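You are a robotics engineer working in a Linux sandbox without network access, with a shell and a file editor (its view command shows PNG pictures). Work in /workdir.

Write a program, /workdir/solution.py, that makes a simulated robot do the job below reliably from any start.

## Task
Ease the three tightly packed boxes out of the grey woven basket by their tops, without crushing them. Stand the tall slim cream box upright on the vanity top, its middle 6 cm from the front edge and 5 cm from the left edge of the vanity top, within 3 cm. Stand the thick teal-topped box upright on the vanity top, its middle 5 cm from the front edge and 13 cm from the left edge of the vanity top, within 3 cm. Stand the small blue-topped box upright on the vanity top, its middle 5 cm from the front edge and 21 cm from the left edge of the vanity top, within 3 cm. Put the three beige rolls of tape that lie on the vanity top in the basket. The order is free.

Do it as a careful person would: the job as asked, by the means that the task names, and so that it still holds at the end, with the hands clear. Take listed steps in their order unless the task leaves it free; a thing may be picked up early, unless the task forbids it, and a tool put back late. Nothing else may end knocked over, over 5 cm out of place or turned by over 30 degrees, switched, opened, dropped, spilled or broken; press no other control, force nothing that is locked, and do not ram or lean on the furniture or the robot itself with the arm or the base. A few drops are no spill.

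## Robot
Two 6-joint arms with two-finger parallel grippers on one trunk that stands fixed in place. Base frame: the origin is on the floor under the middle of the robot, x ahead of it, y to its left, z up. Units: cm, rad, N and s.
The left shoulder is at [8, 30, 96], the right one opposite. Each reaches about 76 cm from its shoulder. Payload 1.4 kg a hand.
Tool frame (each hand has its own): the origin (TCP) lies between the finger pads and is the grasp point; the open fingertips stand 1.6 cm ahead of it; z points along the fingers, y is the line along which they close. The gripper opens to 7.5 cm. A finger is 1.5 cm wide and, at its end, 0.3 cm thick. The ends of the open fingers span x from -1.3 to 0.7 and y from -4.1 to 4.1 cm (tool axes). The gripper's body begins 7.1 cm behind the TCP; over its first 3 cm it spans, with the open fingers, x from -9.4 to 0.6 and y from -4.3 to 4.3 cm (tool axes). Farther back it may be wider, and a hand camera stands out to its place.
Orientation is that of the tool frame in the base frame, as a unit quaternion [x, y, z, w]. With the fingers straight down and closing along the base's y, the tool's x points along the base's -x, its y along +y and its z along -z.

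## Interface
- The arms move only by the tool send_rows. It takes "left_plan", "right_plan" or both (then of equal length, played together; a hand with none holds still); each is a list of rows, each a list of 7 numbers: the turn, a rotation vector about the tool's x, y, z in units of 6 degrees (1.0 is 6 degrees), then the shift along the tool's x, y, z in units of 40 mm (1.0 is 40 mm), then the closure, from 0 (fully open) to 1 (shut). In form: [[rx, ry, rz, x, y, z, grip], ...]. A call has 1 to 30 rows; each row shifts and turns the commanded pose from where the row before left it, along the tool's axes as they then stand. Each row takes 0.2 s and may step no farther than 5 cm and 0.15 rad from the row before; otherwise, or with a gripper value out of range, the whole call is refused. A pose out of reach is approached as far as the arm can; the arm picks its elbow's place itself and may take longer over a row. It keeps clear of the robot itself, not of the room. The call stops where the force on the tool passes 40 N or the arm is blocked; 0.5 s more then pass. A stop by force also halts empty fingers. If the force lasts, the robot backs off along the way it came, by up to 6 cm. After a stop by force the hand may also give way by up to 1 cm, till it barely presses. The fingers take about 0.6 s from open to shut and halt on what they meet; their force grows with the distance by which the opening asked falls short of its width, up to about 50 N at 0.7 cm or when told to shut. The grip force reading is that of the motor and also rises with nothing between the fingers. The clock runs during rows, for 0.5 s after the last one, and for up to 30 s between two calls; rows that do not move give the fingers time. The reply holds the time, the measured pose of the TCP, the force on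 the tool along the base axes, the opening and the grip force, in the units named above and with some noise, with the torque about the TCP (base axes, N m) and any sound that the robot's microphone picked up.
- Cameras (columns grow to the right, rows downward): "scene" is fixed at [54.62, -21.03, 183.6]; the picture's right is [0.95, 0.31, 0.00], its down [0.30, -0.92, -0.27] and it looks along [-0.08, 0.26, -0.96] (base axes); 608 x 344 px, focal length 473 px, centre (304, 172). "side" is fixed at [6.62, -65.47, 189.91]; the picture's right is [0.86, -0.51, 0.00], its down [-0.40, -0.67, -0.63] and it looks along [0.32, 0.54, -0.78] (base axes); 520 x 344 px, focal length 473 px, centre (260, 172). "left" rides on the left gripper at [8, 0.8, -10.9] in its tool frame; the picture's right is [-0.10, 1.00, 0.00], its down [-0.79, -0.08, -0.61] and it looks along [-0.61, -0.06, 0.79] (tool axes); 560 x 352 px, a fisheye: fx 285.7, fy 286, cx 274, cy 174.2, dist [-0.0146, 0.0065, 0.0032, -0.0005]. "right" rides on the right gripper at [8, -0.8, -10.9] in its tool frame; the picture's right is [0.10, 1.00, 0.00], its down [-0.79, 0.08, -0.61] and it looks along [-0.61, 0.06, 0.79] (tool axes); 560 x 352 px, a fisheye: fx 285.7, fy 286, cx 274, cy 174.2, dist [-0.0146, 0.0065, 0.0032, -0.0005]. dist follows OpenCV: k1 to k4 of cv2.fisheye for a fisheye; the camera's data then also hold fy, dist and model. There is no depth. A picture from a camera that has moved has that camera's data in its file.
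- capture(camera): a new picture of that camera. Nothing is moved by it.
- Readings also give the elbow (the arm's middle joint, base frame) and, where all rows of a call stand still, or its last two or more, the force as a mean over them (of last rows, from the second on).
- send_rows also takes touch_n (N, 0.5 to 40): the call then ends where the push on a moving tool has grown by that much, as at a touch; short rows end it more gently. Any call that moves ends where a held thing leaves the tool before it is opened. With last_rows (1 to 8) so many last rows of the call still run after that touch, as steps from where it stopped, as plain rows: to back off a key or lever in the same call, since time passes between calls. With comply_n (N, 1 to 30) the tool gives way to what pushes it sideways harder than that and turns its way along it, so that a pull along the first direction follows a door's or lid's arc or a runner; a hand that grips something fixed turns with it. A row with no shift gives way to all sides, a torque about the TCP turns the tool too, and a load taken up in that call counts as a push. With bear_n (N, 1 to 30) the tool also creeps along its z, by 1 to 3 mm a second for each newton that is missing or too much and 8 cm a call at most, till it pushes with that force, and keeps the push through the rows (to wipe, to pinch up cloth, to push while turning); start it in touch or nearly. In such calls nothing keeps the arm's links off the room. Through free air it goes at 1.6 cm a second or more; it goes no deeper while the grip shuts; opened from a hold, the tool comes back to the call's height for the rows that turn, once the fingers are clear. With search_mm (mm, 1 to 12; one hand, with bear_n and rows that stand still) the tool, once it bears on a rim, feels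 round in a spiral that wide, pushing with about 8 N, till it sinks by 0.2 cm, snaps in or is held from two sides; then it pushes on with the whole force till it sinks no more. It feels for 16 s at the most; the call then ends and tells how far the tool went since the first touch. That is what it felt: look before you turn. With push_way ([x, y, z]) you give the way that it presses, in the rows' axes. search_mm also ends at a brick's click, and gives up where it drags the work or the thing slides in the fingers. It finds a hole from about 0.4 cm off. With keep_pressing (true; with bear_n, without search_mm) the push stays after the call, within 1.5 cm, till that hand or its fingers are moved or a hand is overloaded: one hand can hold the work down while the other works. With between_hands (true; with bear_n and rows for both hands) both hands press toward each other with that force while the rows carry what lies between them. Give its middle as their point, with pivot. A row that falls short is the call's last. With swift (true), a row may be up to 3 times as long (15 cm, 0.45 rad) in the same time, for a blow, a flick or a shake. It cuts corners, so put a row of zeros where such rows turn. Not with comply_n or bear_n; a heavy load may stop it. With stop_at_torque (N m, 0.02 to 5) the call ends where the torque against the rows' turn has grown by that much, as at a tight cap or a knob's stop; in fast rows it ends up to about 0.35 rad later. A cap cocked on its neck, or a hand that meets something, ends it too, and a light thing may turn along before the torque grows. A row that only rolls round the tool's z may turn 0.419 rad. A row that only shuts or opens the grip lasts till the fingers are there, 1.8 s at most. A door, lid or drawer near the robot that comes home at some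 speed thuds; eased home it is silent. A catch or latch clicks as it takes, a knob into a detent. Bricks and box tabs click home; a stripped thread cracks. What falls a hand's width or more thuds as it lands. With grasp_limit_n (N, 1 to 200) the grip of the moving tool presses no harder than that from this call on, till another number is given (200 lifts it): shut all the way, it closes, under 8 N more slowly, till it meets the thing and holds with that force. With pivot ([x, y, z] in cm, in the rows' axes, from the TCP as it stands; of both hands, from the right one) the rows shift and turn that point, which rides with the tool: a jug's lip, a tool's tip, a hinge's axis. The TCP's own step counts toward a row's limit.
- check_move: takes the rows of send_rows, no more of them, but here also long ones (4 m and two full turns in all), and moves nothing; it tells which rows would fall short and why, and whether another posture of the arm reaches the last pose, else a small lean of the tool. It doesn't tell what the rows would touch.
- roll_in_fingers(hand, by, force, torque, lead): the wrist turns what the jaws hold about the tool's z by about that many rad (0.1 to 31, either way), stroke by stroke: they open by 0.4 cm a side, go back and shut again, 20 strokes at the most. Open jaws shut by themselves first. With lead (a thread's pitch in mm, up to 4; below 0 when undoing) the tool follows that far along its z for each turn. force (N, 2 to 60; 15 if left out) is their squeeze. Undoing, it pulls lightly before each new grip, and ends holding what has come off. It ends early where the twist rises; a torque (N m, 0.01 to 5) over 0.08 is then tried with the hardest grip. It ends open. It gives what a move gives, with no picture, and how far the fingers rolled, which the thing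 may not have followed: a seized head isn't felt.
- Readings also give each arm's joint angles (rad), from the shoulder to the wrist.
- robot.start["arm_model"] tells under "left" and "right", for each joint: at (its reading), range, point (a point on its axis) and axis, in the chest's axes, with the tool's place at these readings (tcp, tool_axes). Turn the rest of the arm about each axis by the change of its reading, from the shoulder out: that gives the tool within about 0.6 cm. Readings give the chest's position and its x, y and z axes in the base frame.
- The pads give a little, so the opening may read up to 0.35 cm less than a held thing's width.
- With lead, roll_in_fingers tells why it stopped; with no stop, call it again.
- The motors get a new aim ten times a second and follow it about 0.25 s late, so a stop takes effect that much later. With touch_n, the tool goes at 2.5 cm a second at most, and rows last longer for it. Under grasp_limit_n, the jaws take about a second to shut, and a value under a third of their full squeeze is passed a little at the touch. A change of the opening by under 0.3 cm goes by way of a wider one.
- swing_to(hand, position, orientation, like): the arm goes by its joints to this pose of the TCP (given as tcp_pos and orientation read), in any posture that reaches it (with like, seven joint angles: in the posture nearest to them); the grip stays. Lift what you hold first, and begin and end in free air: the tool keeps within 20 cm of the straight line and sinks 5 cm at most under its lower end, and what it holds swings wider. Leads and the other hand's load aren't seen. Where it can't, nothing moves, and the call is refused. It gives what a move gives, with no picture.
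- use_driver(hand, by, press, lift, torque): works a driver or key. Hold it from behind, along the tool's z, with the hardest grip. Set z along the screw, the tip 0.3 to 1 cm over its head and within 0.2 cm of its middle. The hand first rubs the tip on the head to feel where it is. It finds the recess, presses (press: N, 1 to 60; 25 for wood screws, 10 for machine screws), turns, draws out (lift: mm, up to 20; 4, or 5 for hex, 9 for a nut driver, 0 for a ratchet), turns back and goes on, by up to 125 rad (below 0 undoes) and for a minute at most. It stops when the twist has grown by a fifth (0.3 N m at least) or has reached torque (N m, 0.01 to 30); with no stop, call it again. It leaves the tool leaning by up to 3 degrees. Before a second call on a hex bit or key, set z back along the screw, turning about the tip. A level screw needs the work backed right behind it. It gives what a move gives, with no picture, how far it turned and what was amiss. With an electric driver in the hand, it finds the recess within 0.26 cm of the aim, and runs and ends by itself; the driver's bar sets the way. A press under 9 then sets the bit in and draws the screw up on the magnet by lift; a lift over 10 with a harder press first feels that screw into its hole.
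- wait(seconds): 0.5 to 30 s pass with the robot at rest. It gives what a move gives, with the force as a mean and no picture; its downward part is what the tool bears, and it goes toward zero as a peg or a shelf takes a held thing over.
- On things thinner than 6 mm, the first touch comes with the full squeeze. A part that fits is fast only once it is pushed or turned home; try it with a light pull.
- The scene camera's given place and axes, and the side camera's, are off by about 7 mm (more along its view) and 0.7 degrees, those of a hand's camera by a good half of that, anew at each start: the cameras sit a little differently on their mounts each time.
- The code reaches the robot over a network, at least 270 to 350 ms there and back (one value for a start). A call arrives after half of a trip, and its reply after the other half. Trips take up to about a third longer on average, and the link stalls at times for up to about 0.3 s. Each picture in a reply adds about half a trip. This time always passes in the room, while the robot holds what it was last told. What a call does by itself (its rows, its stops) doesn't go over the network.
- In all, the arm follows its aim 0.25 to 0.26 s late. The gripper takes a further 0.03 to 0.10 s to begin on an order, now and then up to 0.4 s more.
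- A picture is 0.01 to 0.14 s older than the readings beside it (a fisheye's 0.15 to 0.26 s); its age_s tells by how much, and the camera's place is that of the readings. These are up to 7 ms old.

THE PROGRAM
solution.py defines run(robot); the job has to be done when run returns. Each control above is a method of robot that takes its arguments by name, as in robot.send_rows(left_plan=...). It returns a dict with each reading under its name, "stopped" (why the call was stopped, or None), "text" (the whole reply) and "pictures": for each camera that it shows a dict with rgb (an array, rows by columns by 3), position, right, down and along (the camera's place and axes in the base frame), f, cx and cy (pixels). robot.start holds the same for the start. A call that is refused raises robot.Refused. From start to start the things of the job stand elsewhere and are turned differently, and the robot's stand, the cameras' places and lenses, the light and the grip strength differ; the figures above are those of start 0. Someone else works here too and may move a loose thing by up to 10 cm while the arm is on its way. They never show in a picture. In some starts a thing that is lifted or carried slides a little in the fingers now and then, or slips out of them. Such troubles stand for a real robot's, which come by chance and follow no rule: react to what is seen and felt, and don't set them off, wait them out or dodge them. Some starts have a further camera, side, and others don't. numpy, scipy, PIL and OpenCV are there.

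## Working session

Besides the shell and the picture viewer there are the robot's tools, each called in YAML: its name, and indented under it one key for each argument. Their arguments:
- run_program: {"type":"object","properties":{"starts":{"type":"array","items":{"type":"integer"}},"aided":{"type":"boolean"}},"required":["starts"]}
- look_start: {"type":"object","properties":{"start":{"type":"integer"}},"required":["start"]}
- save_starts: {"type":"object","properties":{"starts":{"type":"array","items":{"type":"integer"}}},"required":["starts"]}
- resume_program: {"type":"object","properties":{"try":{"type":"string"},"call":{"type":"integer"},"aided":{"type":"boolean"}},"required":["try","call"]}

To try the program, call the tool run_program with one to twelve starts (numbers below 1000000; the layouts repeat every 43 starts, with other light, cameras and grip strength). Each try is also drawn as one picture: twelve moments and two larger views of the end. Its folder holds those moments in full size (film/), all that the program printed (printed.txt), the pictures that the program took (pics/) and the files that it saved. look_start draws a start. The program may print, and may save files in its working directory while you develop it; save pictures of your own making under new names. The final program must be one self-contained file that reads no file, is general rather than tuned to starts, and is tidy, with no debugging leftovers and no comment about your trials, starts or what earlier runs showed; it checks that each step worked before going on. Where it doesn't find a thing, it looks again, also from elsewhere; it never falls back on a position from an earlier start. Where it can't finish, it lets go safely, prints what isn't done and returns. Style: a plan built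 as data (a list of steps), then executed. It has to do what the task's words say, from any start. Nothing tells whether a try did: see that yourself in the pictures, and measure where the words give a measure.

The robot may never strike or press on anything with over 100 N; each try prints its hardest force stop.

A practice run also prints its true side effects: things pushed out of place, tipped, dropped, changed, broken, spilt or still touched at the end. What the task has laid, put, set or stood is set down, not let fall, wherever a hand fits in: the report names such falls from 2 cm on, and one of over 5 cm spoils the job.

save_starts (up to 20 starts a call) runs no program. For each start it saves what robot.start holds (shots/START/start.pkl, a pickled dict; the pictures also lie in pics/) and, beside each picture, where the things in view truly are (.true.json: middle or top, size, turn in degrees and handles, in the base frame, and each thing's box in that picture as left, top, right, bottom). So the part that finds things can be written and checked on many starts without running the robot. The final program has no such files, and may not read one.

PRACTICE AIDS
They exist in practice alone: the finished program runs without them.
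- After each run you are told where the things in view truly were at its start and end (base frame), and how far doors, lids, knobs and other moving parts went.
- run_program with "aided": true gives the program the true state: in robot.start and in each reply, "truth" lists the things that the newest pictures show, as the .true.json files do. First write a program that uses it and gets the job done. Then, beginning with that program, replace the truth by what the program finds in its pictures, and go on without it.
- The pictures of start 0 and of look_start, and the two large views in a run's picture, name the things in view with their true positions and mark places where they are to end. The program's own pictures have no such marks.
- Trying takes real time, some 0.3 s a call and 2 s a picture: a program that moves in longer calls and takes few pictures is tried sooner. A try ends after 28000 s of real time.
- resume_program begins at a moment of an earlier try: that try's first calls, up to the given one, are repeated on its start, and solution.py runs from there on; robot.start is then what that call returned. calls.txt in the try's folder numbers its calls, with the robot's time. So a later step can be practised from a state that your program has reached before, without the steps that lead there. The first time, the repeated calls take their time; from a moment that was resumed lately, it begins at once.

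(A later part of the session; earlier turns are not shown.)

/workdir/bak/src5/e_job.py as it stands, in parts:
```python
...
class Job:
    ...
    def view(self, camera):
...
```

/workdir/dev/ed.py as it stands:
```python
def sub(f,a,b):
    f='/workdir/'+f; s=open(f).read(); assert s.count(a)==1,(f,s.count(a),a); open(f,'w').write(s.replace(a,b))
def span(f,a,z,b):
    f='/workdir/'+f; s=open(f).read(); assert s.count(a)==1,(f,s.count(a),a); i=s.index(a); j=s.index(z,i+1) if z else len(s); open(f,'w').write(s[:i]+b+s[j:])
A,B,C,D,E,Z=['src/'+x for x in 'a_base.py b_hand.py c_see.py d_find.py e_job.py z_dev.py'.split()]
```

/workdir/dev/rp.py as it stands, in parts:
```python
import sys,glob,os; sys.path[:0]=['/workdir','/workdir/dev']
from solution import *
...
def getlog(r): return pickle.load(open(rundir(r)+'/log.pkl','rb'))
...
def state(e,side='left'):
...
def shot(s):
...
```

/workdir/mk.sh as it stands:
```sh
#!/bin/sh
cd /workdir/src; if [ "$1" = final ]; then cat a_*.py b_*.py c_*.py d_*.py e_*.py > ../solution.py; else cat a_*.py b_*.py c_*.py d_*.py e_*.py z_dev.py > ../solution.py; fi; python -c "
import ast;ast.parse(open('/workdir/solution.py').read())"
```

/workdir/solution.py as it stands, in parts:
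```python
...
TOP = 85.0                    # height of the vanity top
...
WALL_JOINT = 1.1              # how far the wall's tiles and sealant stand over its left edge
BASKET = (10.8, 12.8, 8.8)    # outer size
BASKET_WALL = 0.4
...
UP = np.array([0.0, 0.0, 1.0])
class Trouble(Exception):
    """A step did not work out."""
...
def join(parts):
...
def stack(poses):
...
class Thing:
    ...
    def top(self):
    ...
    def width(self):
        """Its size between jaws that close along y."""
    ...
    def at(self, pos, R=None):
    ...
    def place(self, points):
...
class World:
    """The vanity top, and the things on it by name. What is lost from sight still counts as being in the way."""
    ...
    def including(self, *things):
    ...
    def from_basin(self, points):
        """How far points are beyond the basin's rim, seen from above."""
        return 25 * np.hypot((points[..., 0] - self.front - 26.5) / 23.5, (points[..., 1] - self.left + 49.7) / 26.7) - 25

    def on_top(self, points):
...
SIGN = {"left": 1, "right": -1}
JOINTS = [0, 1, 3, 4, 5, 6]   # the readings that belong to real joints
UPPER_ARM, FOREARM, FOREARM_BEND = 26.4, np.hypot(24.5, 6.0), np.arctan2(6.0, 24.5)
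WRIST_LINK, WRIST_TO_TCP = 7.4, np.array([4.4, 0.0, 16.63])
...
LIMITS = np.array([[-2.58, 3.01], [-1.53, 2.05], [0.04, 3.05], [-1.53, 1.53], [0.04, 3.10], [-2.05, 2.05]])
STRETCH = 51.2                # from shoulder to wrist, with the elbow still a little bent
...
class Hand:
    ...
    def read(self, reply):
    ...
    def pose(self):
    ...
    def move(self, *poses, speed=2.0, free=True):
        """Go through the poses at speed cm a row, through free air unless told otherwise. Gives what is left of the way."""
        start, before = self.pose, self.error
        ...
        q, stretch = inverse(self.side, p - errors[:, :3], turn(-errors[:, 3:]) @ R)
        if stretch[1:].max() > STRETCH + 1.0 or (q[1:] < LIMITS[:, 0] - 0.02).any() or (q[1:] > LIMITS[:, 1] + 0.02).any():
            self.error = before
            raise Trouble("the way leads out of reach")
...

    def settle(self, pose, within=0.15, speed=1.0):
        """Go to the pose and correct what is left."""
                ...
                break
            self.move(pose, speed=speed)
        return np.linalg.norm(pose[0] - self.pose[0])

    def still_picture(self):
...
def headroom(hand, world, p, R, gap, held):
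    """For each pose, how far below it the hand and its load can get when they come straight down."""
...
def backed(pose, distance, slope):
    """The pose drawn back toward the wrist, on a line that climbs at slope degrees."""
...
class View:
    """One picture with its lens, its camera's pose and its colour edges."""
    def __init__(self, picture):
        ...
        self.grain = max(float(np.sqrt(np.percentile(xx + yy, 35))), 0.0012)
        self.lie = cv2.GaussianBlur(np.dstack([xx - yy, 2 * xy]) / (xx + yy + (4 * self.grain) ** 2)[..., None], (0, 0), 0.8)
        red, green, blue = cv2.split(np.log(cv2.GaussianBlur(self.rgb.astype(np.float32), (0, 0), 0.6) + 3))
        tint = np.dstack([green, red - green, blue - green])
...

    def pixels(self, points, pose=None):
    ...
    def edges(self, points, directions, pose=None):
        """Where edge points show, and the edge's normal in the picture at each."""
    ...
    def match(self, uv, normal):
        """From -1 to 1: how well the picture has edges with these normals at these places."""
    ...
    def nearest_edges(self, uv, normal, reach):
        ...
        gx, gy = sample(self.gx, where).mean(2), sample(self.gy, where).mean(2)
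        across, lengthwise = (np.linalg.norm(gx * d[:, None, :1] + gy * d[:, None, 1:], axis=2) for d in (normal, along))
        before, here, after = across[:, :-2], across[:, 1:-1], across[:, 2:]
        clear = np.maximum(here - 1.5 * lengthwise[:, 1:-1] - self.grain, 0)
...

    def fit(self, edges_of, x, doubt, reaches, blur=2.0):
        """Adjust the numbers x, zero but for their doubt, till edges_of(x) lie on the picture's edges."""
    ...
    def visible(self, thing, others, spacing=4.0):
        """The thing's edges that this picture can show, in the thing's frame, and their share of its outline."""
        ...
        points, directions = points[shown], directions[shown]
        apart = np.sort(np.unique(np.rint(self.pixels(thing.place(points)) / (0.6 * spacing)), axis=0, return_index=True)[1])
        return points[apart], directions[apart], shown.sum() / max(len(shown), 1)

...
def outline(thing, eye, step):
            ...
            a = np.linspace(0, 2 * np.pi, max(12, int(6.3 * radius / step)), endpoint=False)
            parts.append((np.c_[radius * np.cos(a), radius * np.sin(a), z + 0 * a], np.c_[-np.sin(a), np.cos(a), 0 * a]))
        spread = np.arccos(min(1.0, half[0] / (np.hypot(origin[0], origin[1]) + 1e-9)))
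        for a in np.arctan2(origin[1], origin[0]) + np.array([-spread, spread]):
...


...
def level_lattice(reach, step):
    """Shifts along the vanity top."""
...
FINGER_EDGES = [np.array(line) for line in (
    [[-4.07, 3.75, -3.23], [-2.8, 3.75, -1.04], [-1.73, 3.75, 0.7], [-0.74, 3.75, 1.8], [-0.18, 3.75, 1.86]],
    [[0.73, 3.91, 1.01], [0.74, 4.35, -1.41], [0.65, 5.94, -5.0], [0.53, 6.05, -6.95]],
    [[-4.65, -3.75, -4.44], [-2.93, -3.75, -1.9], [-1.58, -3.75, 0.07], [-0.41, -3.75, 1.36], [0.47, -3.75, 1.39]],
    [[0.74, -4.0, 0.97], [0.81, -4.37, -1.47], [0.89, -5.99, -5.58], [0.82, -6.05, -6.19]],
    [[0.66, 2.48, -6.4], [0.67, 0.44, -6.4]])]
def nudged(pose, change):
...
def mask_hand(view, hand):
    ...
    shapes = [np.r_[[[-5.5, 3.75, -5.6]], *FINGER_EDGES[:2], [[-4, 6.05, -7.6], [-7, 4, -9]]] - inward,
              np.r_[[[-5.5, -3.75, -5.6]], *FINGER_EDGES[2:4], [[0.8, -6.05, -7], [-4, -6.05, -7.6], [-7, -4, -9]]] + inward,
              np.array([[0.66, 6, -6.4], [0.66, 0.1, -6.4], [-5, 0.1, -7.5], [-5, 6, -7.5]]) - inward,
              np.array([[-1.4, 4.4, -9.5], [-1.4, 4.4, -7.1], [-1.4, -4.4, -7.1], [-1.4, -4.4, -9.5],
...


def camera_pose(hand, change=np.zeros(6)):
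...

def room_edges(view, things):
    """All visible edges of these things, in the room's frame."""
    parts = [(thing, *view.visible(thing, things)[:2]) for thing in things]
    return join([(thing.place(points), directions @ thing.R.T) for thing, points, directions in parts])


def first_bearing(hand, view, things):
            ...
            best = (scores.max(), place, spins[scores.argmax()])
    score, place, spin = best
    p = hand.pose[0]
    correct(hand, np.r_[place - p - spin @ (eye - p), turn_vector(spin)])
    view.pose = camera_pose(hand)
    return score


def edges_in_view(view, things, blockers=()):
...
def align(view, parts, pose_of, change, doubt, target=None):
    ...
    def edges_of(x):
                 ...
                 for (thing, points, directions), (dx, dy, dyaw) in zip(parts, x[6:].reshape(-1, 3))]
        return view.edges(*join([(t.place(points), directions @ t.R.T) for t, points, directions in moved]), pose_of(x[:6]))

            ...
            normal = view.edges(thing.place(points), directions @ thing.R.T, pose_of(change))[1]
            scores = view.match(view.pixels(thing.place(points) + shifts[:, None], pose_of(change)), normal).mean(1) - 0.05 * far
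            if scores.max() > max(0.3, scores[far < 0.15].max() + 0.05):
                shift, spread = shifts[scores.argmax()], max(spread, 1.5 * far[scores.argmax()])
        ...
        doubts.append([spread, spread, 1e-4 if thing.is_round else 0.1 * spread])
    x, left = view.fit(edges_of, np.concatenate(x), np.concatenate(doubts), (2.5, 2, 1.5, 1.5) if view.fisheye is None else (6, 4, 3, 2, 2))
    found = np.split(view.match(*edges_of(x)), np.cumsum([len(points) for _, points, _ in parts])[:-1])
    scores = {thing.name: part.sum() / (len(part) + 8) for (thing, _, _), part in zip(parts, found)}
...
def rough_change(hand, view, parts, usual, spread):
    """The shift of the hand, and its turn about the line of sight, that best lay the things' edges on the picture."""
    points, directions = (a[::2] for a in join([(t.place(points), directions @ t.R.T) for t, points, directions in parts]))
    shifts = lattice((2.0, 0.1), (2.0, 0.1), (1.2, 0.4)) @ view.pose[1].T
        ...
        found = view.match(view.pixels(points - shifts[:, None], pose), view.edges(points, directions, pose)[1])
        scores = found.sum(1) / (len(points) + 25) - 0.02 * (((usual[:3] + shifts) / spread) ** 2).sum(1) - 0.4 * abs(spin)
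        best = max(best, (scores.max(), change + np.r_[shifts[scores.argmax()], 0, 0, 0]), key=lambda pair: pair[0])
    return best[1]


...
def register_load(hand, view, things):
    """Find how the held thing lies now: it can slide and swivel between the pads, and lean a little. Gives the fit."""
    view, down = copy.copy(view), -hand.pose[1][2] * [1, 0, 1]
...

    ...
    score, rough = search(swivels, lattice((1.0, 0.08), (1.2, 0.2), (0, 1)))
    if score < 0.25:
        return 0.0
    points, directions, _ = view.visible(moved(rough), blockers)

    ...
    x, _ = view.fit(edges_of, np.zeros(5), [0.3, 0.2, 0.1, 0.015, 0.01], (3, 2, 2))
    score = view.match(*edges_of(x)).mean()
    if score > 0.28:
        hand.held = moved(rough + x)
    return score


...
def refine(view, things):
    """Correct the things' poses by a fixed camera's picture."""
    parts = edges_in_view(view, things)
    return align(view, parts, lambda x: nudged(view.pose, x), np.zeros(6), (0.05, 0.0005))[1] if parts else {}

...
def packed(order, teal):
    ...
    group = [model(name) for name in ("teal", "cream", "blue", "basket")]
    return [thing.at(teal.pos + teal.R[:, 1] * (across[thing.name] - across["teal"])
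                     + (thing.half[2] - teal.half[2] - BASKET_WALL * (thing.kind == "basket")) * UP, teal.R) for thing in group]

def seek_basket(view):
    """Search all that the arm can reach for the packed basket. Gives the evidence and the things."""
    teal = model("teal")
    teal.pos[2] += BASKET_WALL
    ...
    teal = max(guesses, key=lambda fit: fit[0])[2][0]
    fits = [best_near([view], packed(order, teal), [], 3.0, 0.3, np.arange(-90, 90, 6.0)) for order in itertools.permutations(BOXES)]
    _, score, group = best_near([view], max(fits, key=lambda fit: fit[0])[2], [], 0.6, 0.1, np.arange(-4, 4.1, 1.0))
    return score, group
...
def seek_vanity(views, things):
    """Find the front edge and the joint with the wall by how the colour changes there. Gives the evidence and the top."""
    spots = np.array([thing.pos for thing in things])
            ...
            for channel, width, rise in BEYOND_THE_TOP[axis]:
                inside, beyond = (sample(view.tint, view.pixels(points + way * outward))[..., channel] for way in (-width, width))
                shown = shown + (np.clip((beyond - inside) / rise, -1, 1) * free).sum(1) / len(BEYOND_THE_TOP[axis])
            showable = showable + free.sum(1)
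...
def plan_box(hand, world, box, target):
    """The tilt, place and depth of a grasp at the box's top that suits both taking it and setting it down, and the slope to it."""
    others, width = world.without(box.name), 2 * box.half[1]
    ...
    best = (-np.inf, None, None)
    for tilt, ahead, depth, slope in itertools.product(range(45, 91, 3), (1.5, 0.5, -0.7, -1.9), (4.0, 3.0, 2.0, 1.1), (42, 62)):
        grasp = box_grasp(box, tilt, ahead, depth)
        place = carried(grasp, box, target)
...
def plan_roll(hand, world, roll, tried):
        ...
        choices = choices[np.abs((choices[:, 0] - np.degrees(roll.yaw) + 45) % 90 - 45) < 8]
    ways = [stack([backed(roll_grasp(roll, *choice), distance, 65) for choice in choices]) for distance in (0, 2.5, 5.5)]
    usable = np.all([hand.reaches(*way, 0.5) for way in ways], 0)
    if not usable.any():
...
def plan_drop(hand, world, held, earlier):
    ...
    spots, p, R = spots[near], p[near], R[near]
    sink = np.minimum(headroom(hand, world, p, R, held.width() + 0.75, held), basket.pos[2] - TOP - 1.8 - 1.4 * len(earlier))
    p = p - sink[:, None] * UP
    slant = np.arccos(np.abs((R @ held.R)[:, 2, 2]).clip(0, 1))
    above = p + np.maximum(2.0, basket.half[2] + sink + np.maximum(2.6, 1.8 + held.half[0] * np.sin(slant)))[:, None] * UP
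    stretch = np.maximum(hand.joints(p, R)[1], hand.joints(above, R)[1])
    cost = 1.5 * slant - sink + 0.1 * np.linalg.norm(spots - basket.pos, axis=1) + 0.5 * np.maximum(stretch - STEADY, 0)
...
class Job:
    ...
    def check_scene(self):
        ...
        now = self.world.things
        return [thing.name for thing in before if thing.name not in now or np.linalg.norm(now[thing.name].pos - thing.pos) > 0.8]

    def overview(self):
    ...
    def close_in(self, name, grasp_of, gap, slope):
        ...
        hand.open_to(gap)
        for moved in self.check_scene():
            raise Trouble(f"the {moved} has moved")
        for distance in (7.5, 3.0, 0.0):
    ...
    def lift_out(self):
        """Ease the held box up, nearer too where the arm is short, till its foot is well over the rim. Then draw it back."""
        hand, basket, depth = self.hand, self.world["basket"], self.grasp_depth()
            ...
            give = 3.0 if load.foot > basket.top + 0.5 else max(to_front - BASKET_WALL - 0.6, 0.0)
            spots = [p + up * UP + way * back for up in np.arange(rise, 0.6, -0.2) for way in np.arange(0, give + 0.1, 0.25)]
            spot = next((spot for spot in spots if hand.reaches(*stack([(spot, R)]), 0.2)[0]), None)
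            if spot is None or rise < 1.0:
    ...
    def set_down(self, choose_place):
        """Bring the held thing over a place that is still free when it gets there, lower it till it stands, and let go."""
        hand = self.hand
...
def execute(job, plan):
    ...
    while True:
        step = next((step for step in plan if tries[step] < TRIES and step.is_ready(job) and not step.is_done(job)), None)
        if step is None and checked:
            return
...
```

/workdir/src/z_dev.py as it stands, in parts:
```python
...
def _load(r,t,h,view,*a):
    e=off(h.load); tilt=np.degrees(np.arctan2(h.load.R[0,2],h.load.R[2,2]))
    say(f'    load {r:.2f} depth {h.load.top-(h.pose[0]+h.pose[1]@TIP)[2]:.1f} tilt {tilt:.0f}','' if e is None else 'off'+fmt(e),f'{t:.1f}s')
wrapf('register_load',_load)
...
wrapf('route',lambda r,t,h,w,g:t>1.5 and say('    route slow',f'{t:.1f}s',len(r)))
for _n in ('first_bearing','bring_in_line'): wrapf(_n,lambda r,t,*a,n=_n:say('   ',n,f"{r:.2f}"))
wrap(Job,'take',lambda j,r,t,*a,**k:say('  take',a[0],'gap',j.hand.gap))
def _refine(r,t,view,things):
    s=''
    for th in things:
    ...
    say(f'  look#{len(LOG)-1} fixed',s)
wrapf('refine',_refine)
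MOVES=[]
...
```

```bash
cd /workdir && cat > /tmp/e12.py <<'EOF'
import sys; sys.path.insert(0,'/workdir/dev')
from ed import *
sub(A,'''JOINTS = [0, 1, 3, 4, 5, 6]   # the readings that belong to real joints
''','')
sub(A,'''        return 25 * np.hypot((points[..., 0] - self.front - 26.5) / 23.5, (points[..., 1] - self.left + 49.7) / 26.7) - 25
''','''        middle = np.array([self.front, self.left]) + BASIN_MIDDLE
        return (np.linalg.norm((points[..., :2] - middle) / BASIN_RADII, axis=-1) - 1) * np.mean(BASIN_RADII)
''')
sub(A,'''BASKET = (10.8''','''BASIN_MIDDLE = (26.5, -49.7)  # from its front left corner
BASIN_RADII = (23.5, 26.7)
BASKET = (10.8''')
sub(B,'''        """Go through the poses at speed cm a row, through free air unless told otherwise. Gives what is left of the way."""''',
'''        """Go through the poses at speed cm a row; with free, nothing may be in the way. Gives what is left of it."""''')
sub(B,'''        if stretch[1:].max() > STRETCH + 1.0 or (q[1:] < LIMITS[:, 0] - 0.02).any() or (q[1:] > LIMITS[:, 1] + 0.02).any():
''','''        if stretch[1:].max() > STRETCH + 1.0 or np.abs(q[1:] - q[1:].clip(*LIMITS.T)).max() > 0.02:
''')
sub(B,'''            self.move(pose, speed=speed)
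        return np.linalg.norm(pose[0] - self.pose[0])
''','''            self.move(pose, speed=1.0)
''')
sub(B,'''    def settle(self, pose, within=0.15, speed=1.0):''','''    def settle(self, pose, within):''')
sub(C,'''        self.lie = cv2.GaussianBlur(np.dstack([xx - yy, 2 * xy]) / (xx + yy + (4 * self.grain) ** 2)[..., None], (0, 0), 0.8)
''','''        lie = np.dstack([xx - yy, 2 * xy]) / (xx + yy + (4 * self.grain) ** 2)[..., None]
        self.lie = cv2.GaussianBlur(lie, (0, 0), 0.8)         # which way the edges run, and how clearly
''')
sub(C,'''        across, lengthwise = (np.linalg.norm(gx * d[:, None, :1] + gy * d[:, None, 1:], axis=2) for d in (normal, along))
''','''        across, lengthwise = (np.linalg.norm(gx * way[:, None, :1] + gy * way[:, None, 1:], axis=2)
                              for way in (normal, along))
''')
sub(C,'''        apart = np.sort(np.unique(np.rint(self.pixels(thing.place(points)) / (0.6 * spacing)), axis=0, return_index=True)[1])
        return points[apart], directions[apart], shown''','''        cells = np.rint(self.pixels(thing.place(points)) / (0.6 * spacing))
        distinct = np.sort(np.unique(cells, axis=0, return_index=True)[1])
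        return points[distinct], directions[distinct], shown''')
sub(C,'''            parts.append((np.c_[radius * np.cos(a), radius * np.sin(a), z + 0 * a], np.c_[-np.sin(a), np.cos(a), 0 * a]))
''','''            ring = np.c_[np.cos(a), np.sin(a), np.zeros(len(a))]
            parts.append((radius * ring + z * UP, np.cross(UP, ring)))
''')
sub(C,'''*FINGER_EDGES[2:4], [[0.8, -6.05, -7], [-4, -6.05, -7.6], [-7, -4, -9]]] + inward,''','''*FINGER_EDGES[2:4],
                    [[0.8, -6.05, -7], [-4, -6.05, -7.6], [-7, -4, -9]]] + inward,''')
sub(C,'''def room_edges(view, things):
    """All visible edges of these things, in the room's frame."""
    parts = [(thing, *view.visible(thing, things)[:2]) for thing in things]
    return join([(thing.place(points), directions @ thing.R.T) for thing, points, directions in parts])
''','''def in_room(parts):
    """The edges of things, each given in its own frame, together in the room's frame."""
    return join([(thing.place(points), directions @ thing.R.T) for thing, points, directions in parts])


def room_edges(view, things):
    """All visible edges of these things, in the room's frame."""
    return in_room([(thing, *view.visible(thing, things)[:2]) for thing in things])
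''')
sub(C,'''        return view.edges(*join([(t.place(points), directions @ t.R.T) for t, points, directions in moved]), pose_of(x[:6]))''',
'''        return view.edges(*in_room(moved), pose_of(x[:6]))''')
sub(C,'''            scores = view.match(view.pixels(thing.place(points) + shifts[:, None], pose_of(change)), normal).mean(1) - 0.05 * far
''','''            uv = view.pixels(thing.place(points) + shifts[:, None], pose_of(change))
            scores = view.match(uv, normal).mean(1) - 0.05 * far
''')
sub(C,'''    x, left = view.fit(edges_of, np.concatenate(x), np.concatenate(doubts), (2.5, 2, 1.5, 1.5) if view.fisheye is None else (6, 4, 3, 2, 2))
''','''    reaches = (2.5, 2, 1.5, 1.5) if view.fisheye is None else (6, 4, 3, 2, 2)
    x, left = view.fit(edges_of, np.concatenate(x), np.concatenate(doubts), reaches)
''')
sub(C,'''(a[::2] for a in join([(t.place(points), directions @ t.R.T) for t, points, directions in parts]))''','''(column[::2] for column in in_room(parts))''')
sub(C,'''        scores = found.sum(1) / (len(points) + 25) - 0.02 * (((usual[:3] + shifts) / spread) ** 2).sum(1) - 0.4 * abs(spin)
''','''        cost = 0.02 * (((usual[:3] + shifts) / spread) ** 2).sum(1) + 0.4 * abs(spin)
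        scores = found.sum(1) / (len(points) + 25) - cost
''')
sub(C,'''    score, place, spin = best
''','''    _, place, spin = best
''')
sub(C,'''    view.pose = camera_pose(hand)
    return score

''','''    view.pose = camera_pose(hand)

''')
sub(C,'''and lean a little. Gives the fit."""''','''and lean a little."""''')
sub(C,'''    if score < 0.25:
        return 0.0
''','''    if score < 0.25:
        return
''')
sub(C,'''    score = view.match(*edges_of(x)).mean()
    if score > 0.28:
        hand.held = moved(rough + x)
    return score
''','''    if view.match(*edges_of(x)).mean() > 0.28:
        hand.held = moved(rough + x)
''')
sub(C,'''    parts = edges_in_view(view, things)
    return align(view, parts, lambda x: nudged(view.pose, x), np.zeros(6), (0.05, 0.0005))[1] if parts else {}''',
'''    if parts := edges_in_view(view, things):
        align(view, parts, lambda x: nudged(view.pose, x), np.zeros(6), (0.05, 0.0005))''')
span(D,'''    return [thing.at(teal.pos + teal.R[:, 1]''','''

def seek_basket''','''    heights = {thing.name: thing.half[2] - teal.half[2] - BASKET_WALL * (thing.kind == "basket") for thing in group}
    return [thing.at(teal.place(np.array([0, across[thing.name] - across["teal"], heights[thing.name]])), teal.R)
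            for thing in group]
''')
sub(D,'''np.arange(-90, 90, 6.0)) for order in''','''np.arange(-90, 90, 6.0))
            for order in''')
sub(D,'''    """Find the front edge and the joint with the wall by how the colour changes there. Gives the evidence and the top."""''',
'''    """Find the front edge and the joint with the wall by their change of colour. Gives the evidence and the top."""''')
sub(D,'''[..., channel] for way in (-width, width))''','''[..., channel]
                                  for way in (-width, width))''')
sub(E,'''    """The tilt, place and depth of a grasp at the box's top that suits both taking it and setting it down, and the slope to it."""''',
'''    """A grasp at the box's top that suits both taking it and setting it down, and the slope to come in on."""''')
sub(E,'''    for tilt, ahead, depth, slope in itertools.product(range(45, 91, 3), (1.5, 0.5, -0.7, -1.9), (4.0, 3.0, 2.0, 1.1), (42, 62)):
''','''    choices = itertools.product(range(45, 91, 3), (1.5, 0.5, -0.7, -1.9), (4.0, 3.0, 2.0, 1.1), (42, 62))
    for tilt, ahead, depth, slope in choices:
''')
sub(E,'''    ways = [stack([backed(roll_grasp(roll, *choice), distance, 65) for choice in choices]) for distance in (0, 2.5, 5.5)]
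''','''    grasps = [roll_grasp(roll, *choice) for choice in choices]
    ways = [stack([backed(grasp, distance, 65) for grasp in grasps]) for distance in (0, 2.5, 5.5)]
''')
sub(E,'''    sink = np.minimum(headroom(hand, world, p, R, held.width() + 0.75, held), basket.pos[2] - TOP - 1.8 - 1.4 * len(earlier))
''','''    to_heap = basket.pos[2] - TOP - 1.8 - 1.4 * len(earlier)
    sink = np.minimum(headroom(hand, world, p, R, held.width() + 0.75, held), to_heap)
''')
sub(E,'''    above = p + np.maximum(2.0, basket.half[2] + sink + np.maximum(2.6, 1.8 + held.half[0] * np.sin(slant)))[:, None] * UP
''','''    over_rim = np.maximum(2.6, 1.8 + held.half[0] * np.sin(slant))
    above = p + np.maximum(2.0, basket.half[2] + sink + over_rim)[:, None] * UP
''')
sub(E,'''        return [thing.name for thing in before if thing.name not in now or''','''        return [thing.name for thing in before
                if thing.name not in now or''')
sub(E,'''        """Ease the held box up, nearer too where the arm is short, till its foot is well over the rim. Then draw it back."""''',
'''        """Ease the held box up, nearer too where the arm is short, till it is well over the rim. Draw it back."""''')
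sub(E,'''for up in np.arange(rise, 0.6, -0.2) for way in''','''for up in np.arange(rise, 0.6, -0.2)
                     for way in''')
sub(E,'''        """Bring the held thing over a place that is still free when it gets there, lower it till it stands, and let go."""''',
'''        """Bring the held thing over a place that is still free when it gets there, stand it there and let go."""''')
sub(E,'''        step = next((step for step in plan if tries[step] < TRIES and step.is_ready(job) and not step.is_done(job)), None)
''','''        ready = (step for step in plan if tries[step] < TRIES and step.is_ready(job) and not step.is_done(job))
        step = next(ready, None)
''')
sub(E,'''        for moved in self.check_scene():
            raise Trouble(f"the {moved} has moved")''','''        if moved := self.check_scene():
            raise Trouble(f"the {moved[0]} has moved")''')
# development wrapper
sub(Z,"""    say(f'    load {r:.2f} depth""","""    say(f'    load depth""")
sub(Z,"""for _n in ('first_bearing','bring_in_line'):""","""for _n in ('bring_in_line',):""")
sub(Z,"""def _refine(r,t,view,things):
    s=''""","""def _refine(r,t,view,parts,*a):
    if view.fisheye is not None: return
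    s=''; r=r[1]; things=[p[0] for p in parts]""")
sub(Z,"""wrapf('refine',_refine)""","""wrapf('align',_refine)""")
EOF
python /tmp/e12.py && ./mk.sh final && awk 'length>120{print FILENAME":"FNR": "length}' solution.py; cp solution.py /tmp/final_candidate.py; ./mk.sh; cat > /tmp/t63.py <<'EOF'
# the tidied functions must give what the earlier ones gave
import sys,types,time; sys.path.insert(0,'/workdir/dev')
from rp import *
old=types.ModuleType('old'); exec(''.join(open(f).read() for f in sorted(glob.glob('/workdir/bak/src6/[a-e]_*.py'))),old.__dict__)
for s in (3,11):
    d=shot(s)[0]
    a=seek_basket(View(d['pictures']['scene'])); b=old.seek_basket(old.View(d['pictures']['scene']))
    print(a[0]-b[0],max(np.abs(x.pos-y.pos).max() for x,y in zip(a[1],b[1])))
Lg=getlog('033_start196'); worst=0
for k,e in enumerate(Lg):
    if e['cam'] in SIGN and e['world'] and k%3==0:
        res=[]
        for M in (S,old):
            h,w=state(e); v=M.View(e['pic']); M.mask_hand(v,h); h.held and M.register_load(h,v,w); v.pose=camera_pose(h); M.register(h,v,[*w],[w.vanity])
            res.append(np.r_[h.error,h.held.pos if h.held else 0])
        worst=max(worst,np.abs(res[0]-res[1]).max())
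print(worst)
h,w=state([e for e in Lg if e['hand']['held'] and e['hand']['held']['kind']=='roll'][0])
print(plan_drop(h,w,h.held,[])[1][0]-old.plan_drop(h,w,h.held,[])[1][0])
P=level_lattice(40,3)+[70,0,86]; print(np.abs(w.from_basin(P)-old.World.from_basin(w,P)).max())
far=w.including(w['basket'].at(w['basket'].pos+[40,0,0])); print(release_height(h,far))
EOF
python /tmp/t63.py
```

```text
0.0 0.0
0.0 0.0Traceback (most recent call last):
  File "/tmp/t63.py", line 14, in <module>
    h,w=state(e); v=M.View(e['pic']); M.mask_hand(v,h); h.held and M.register_load(h,v,w); v.pose=camera_pose(h); M.register(h,v,[*w],[w.vanity])
                                                                                                  ~~~~~~~~~~~^^^
  File "/workdir/solution.py", line 771, in camera_pose
    return p + R @ hand.mount[0], R @ hand.mount[1]
                   ~~~~~~~~~~^^^
TypeError: 'NoneType' object is not subscriptable
```

```bash
cd /workdir && cat mk.sh && ls && wc -l src/*.py && cat /tmp/t63.py
```

```text
#!/bin/sh
cd /workdir/src; if [ "$1" = final ]; then cat a_*.py b_*.py c_*.py d_*.py e_*.py > ../solution.py; else cat a_*.py b_*.py c_*.py d_*.py e_*.py z_dev.py > ../solution.py; fi; python -c "
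import ast;ast.parse(open('/workdir/solution.py').read())"
bak
dev
lg
lg2
mk.sh
pics
runs
shots
solution.py
src
start0
summ.py
  330 src/a_base.py
  220 src/b_hand.py
  415 src/c_see.py
  210 src/d_find.py
  636 src/e_job.py
  142 src/z_dev.py
 1953 total
# the tidied functions must give what the earlier ones gave
import sys,types,time; sys.path.insert(0,'/workdir/dev')
from rp import *
old=types.ModuleType('old'); exec(''.join(open(f).read() for f in sorted(glob.glob('/workdir/bak/src6/[a-e]_*.py'))),old.__dict__)
for s in (3,11):
    d=shot(s)[0]
    a=seek_basket(View(d['pictures']['scene'])); b=old.seek_basket(old.View(d['pictures']['scene']))
    print(a[0]-b[0],max(np.abs(x.pos-y.pos).max() for x,y in zip(a[1],b[1])))
Lg=getlog('033_start196'); worst=0
for k,e in enumerate(Lg):
    if e['cam'] in SIGN and e['world'] and k%3==0:
        res=[]
        for M in (S,old):
            h,w=state(e); v=M.View(e['pic']); M.mask_hand(v,h); h.held and M.register_load(h,v,w); v.pose=camera_pose(h); M.register(h,v,[*w],[w.vanity])
            res.append(np.r_[h.error,h.held.pos if h.held else 0])
        worst=max(worst,np.abs(res[0]-res[1]).max())
print(worst)
h,w=state([e for e in Lg if e['hand']['held'] and e['hand']['held']['kind']=='roll'][0])
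print(plan_drop(h,w,h.held,[])[1][0]-old.plan_drop(h,w,h.held,[])[1][0])
P=level_lattice(40,3)+[70,0,86]; print(np.abs(w.from_basin(P)-old.World.from_basin(w,P)).max())
far=w.including(w['basket'].at(w['basket'].pos+[40,0,0])); print(release_height(h,far))
```

```bash
cd /workdir && sed -i "s/if e\['cam'\] in SIGN and e\['world'\] and k%3==0:/if e['cam'] in SIGN and e['world'] and e['hand']['mount'] is not None and k%3==0:/" /tmp/t63.py && ./mk.sh && timeout 500 python /tmp/t63.py
```

```text
0.0 0.0
0.0 0.0
0
[0. 0. 0.]
0.2448283834748537
inf
```

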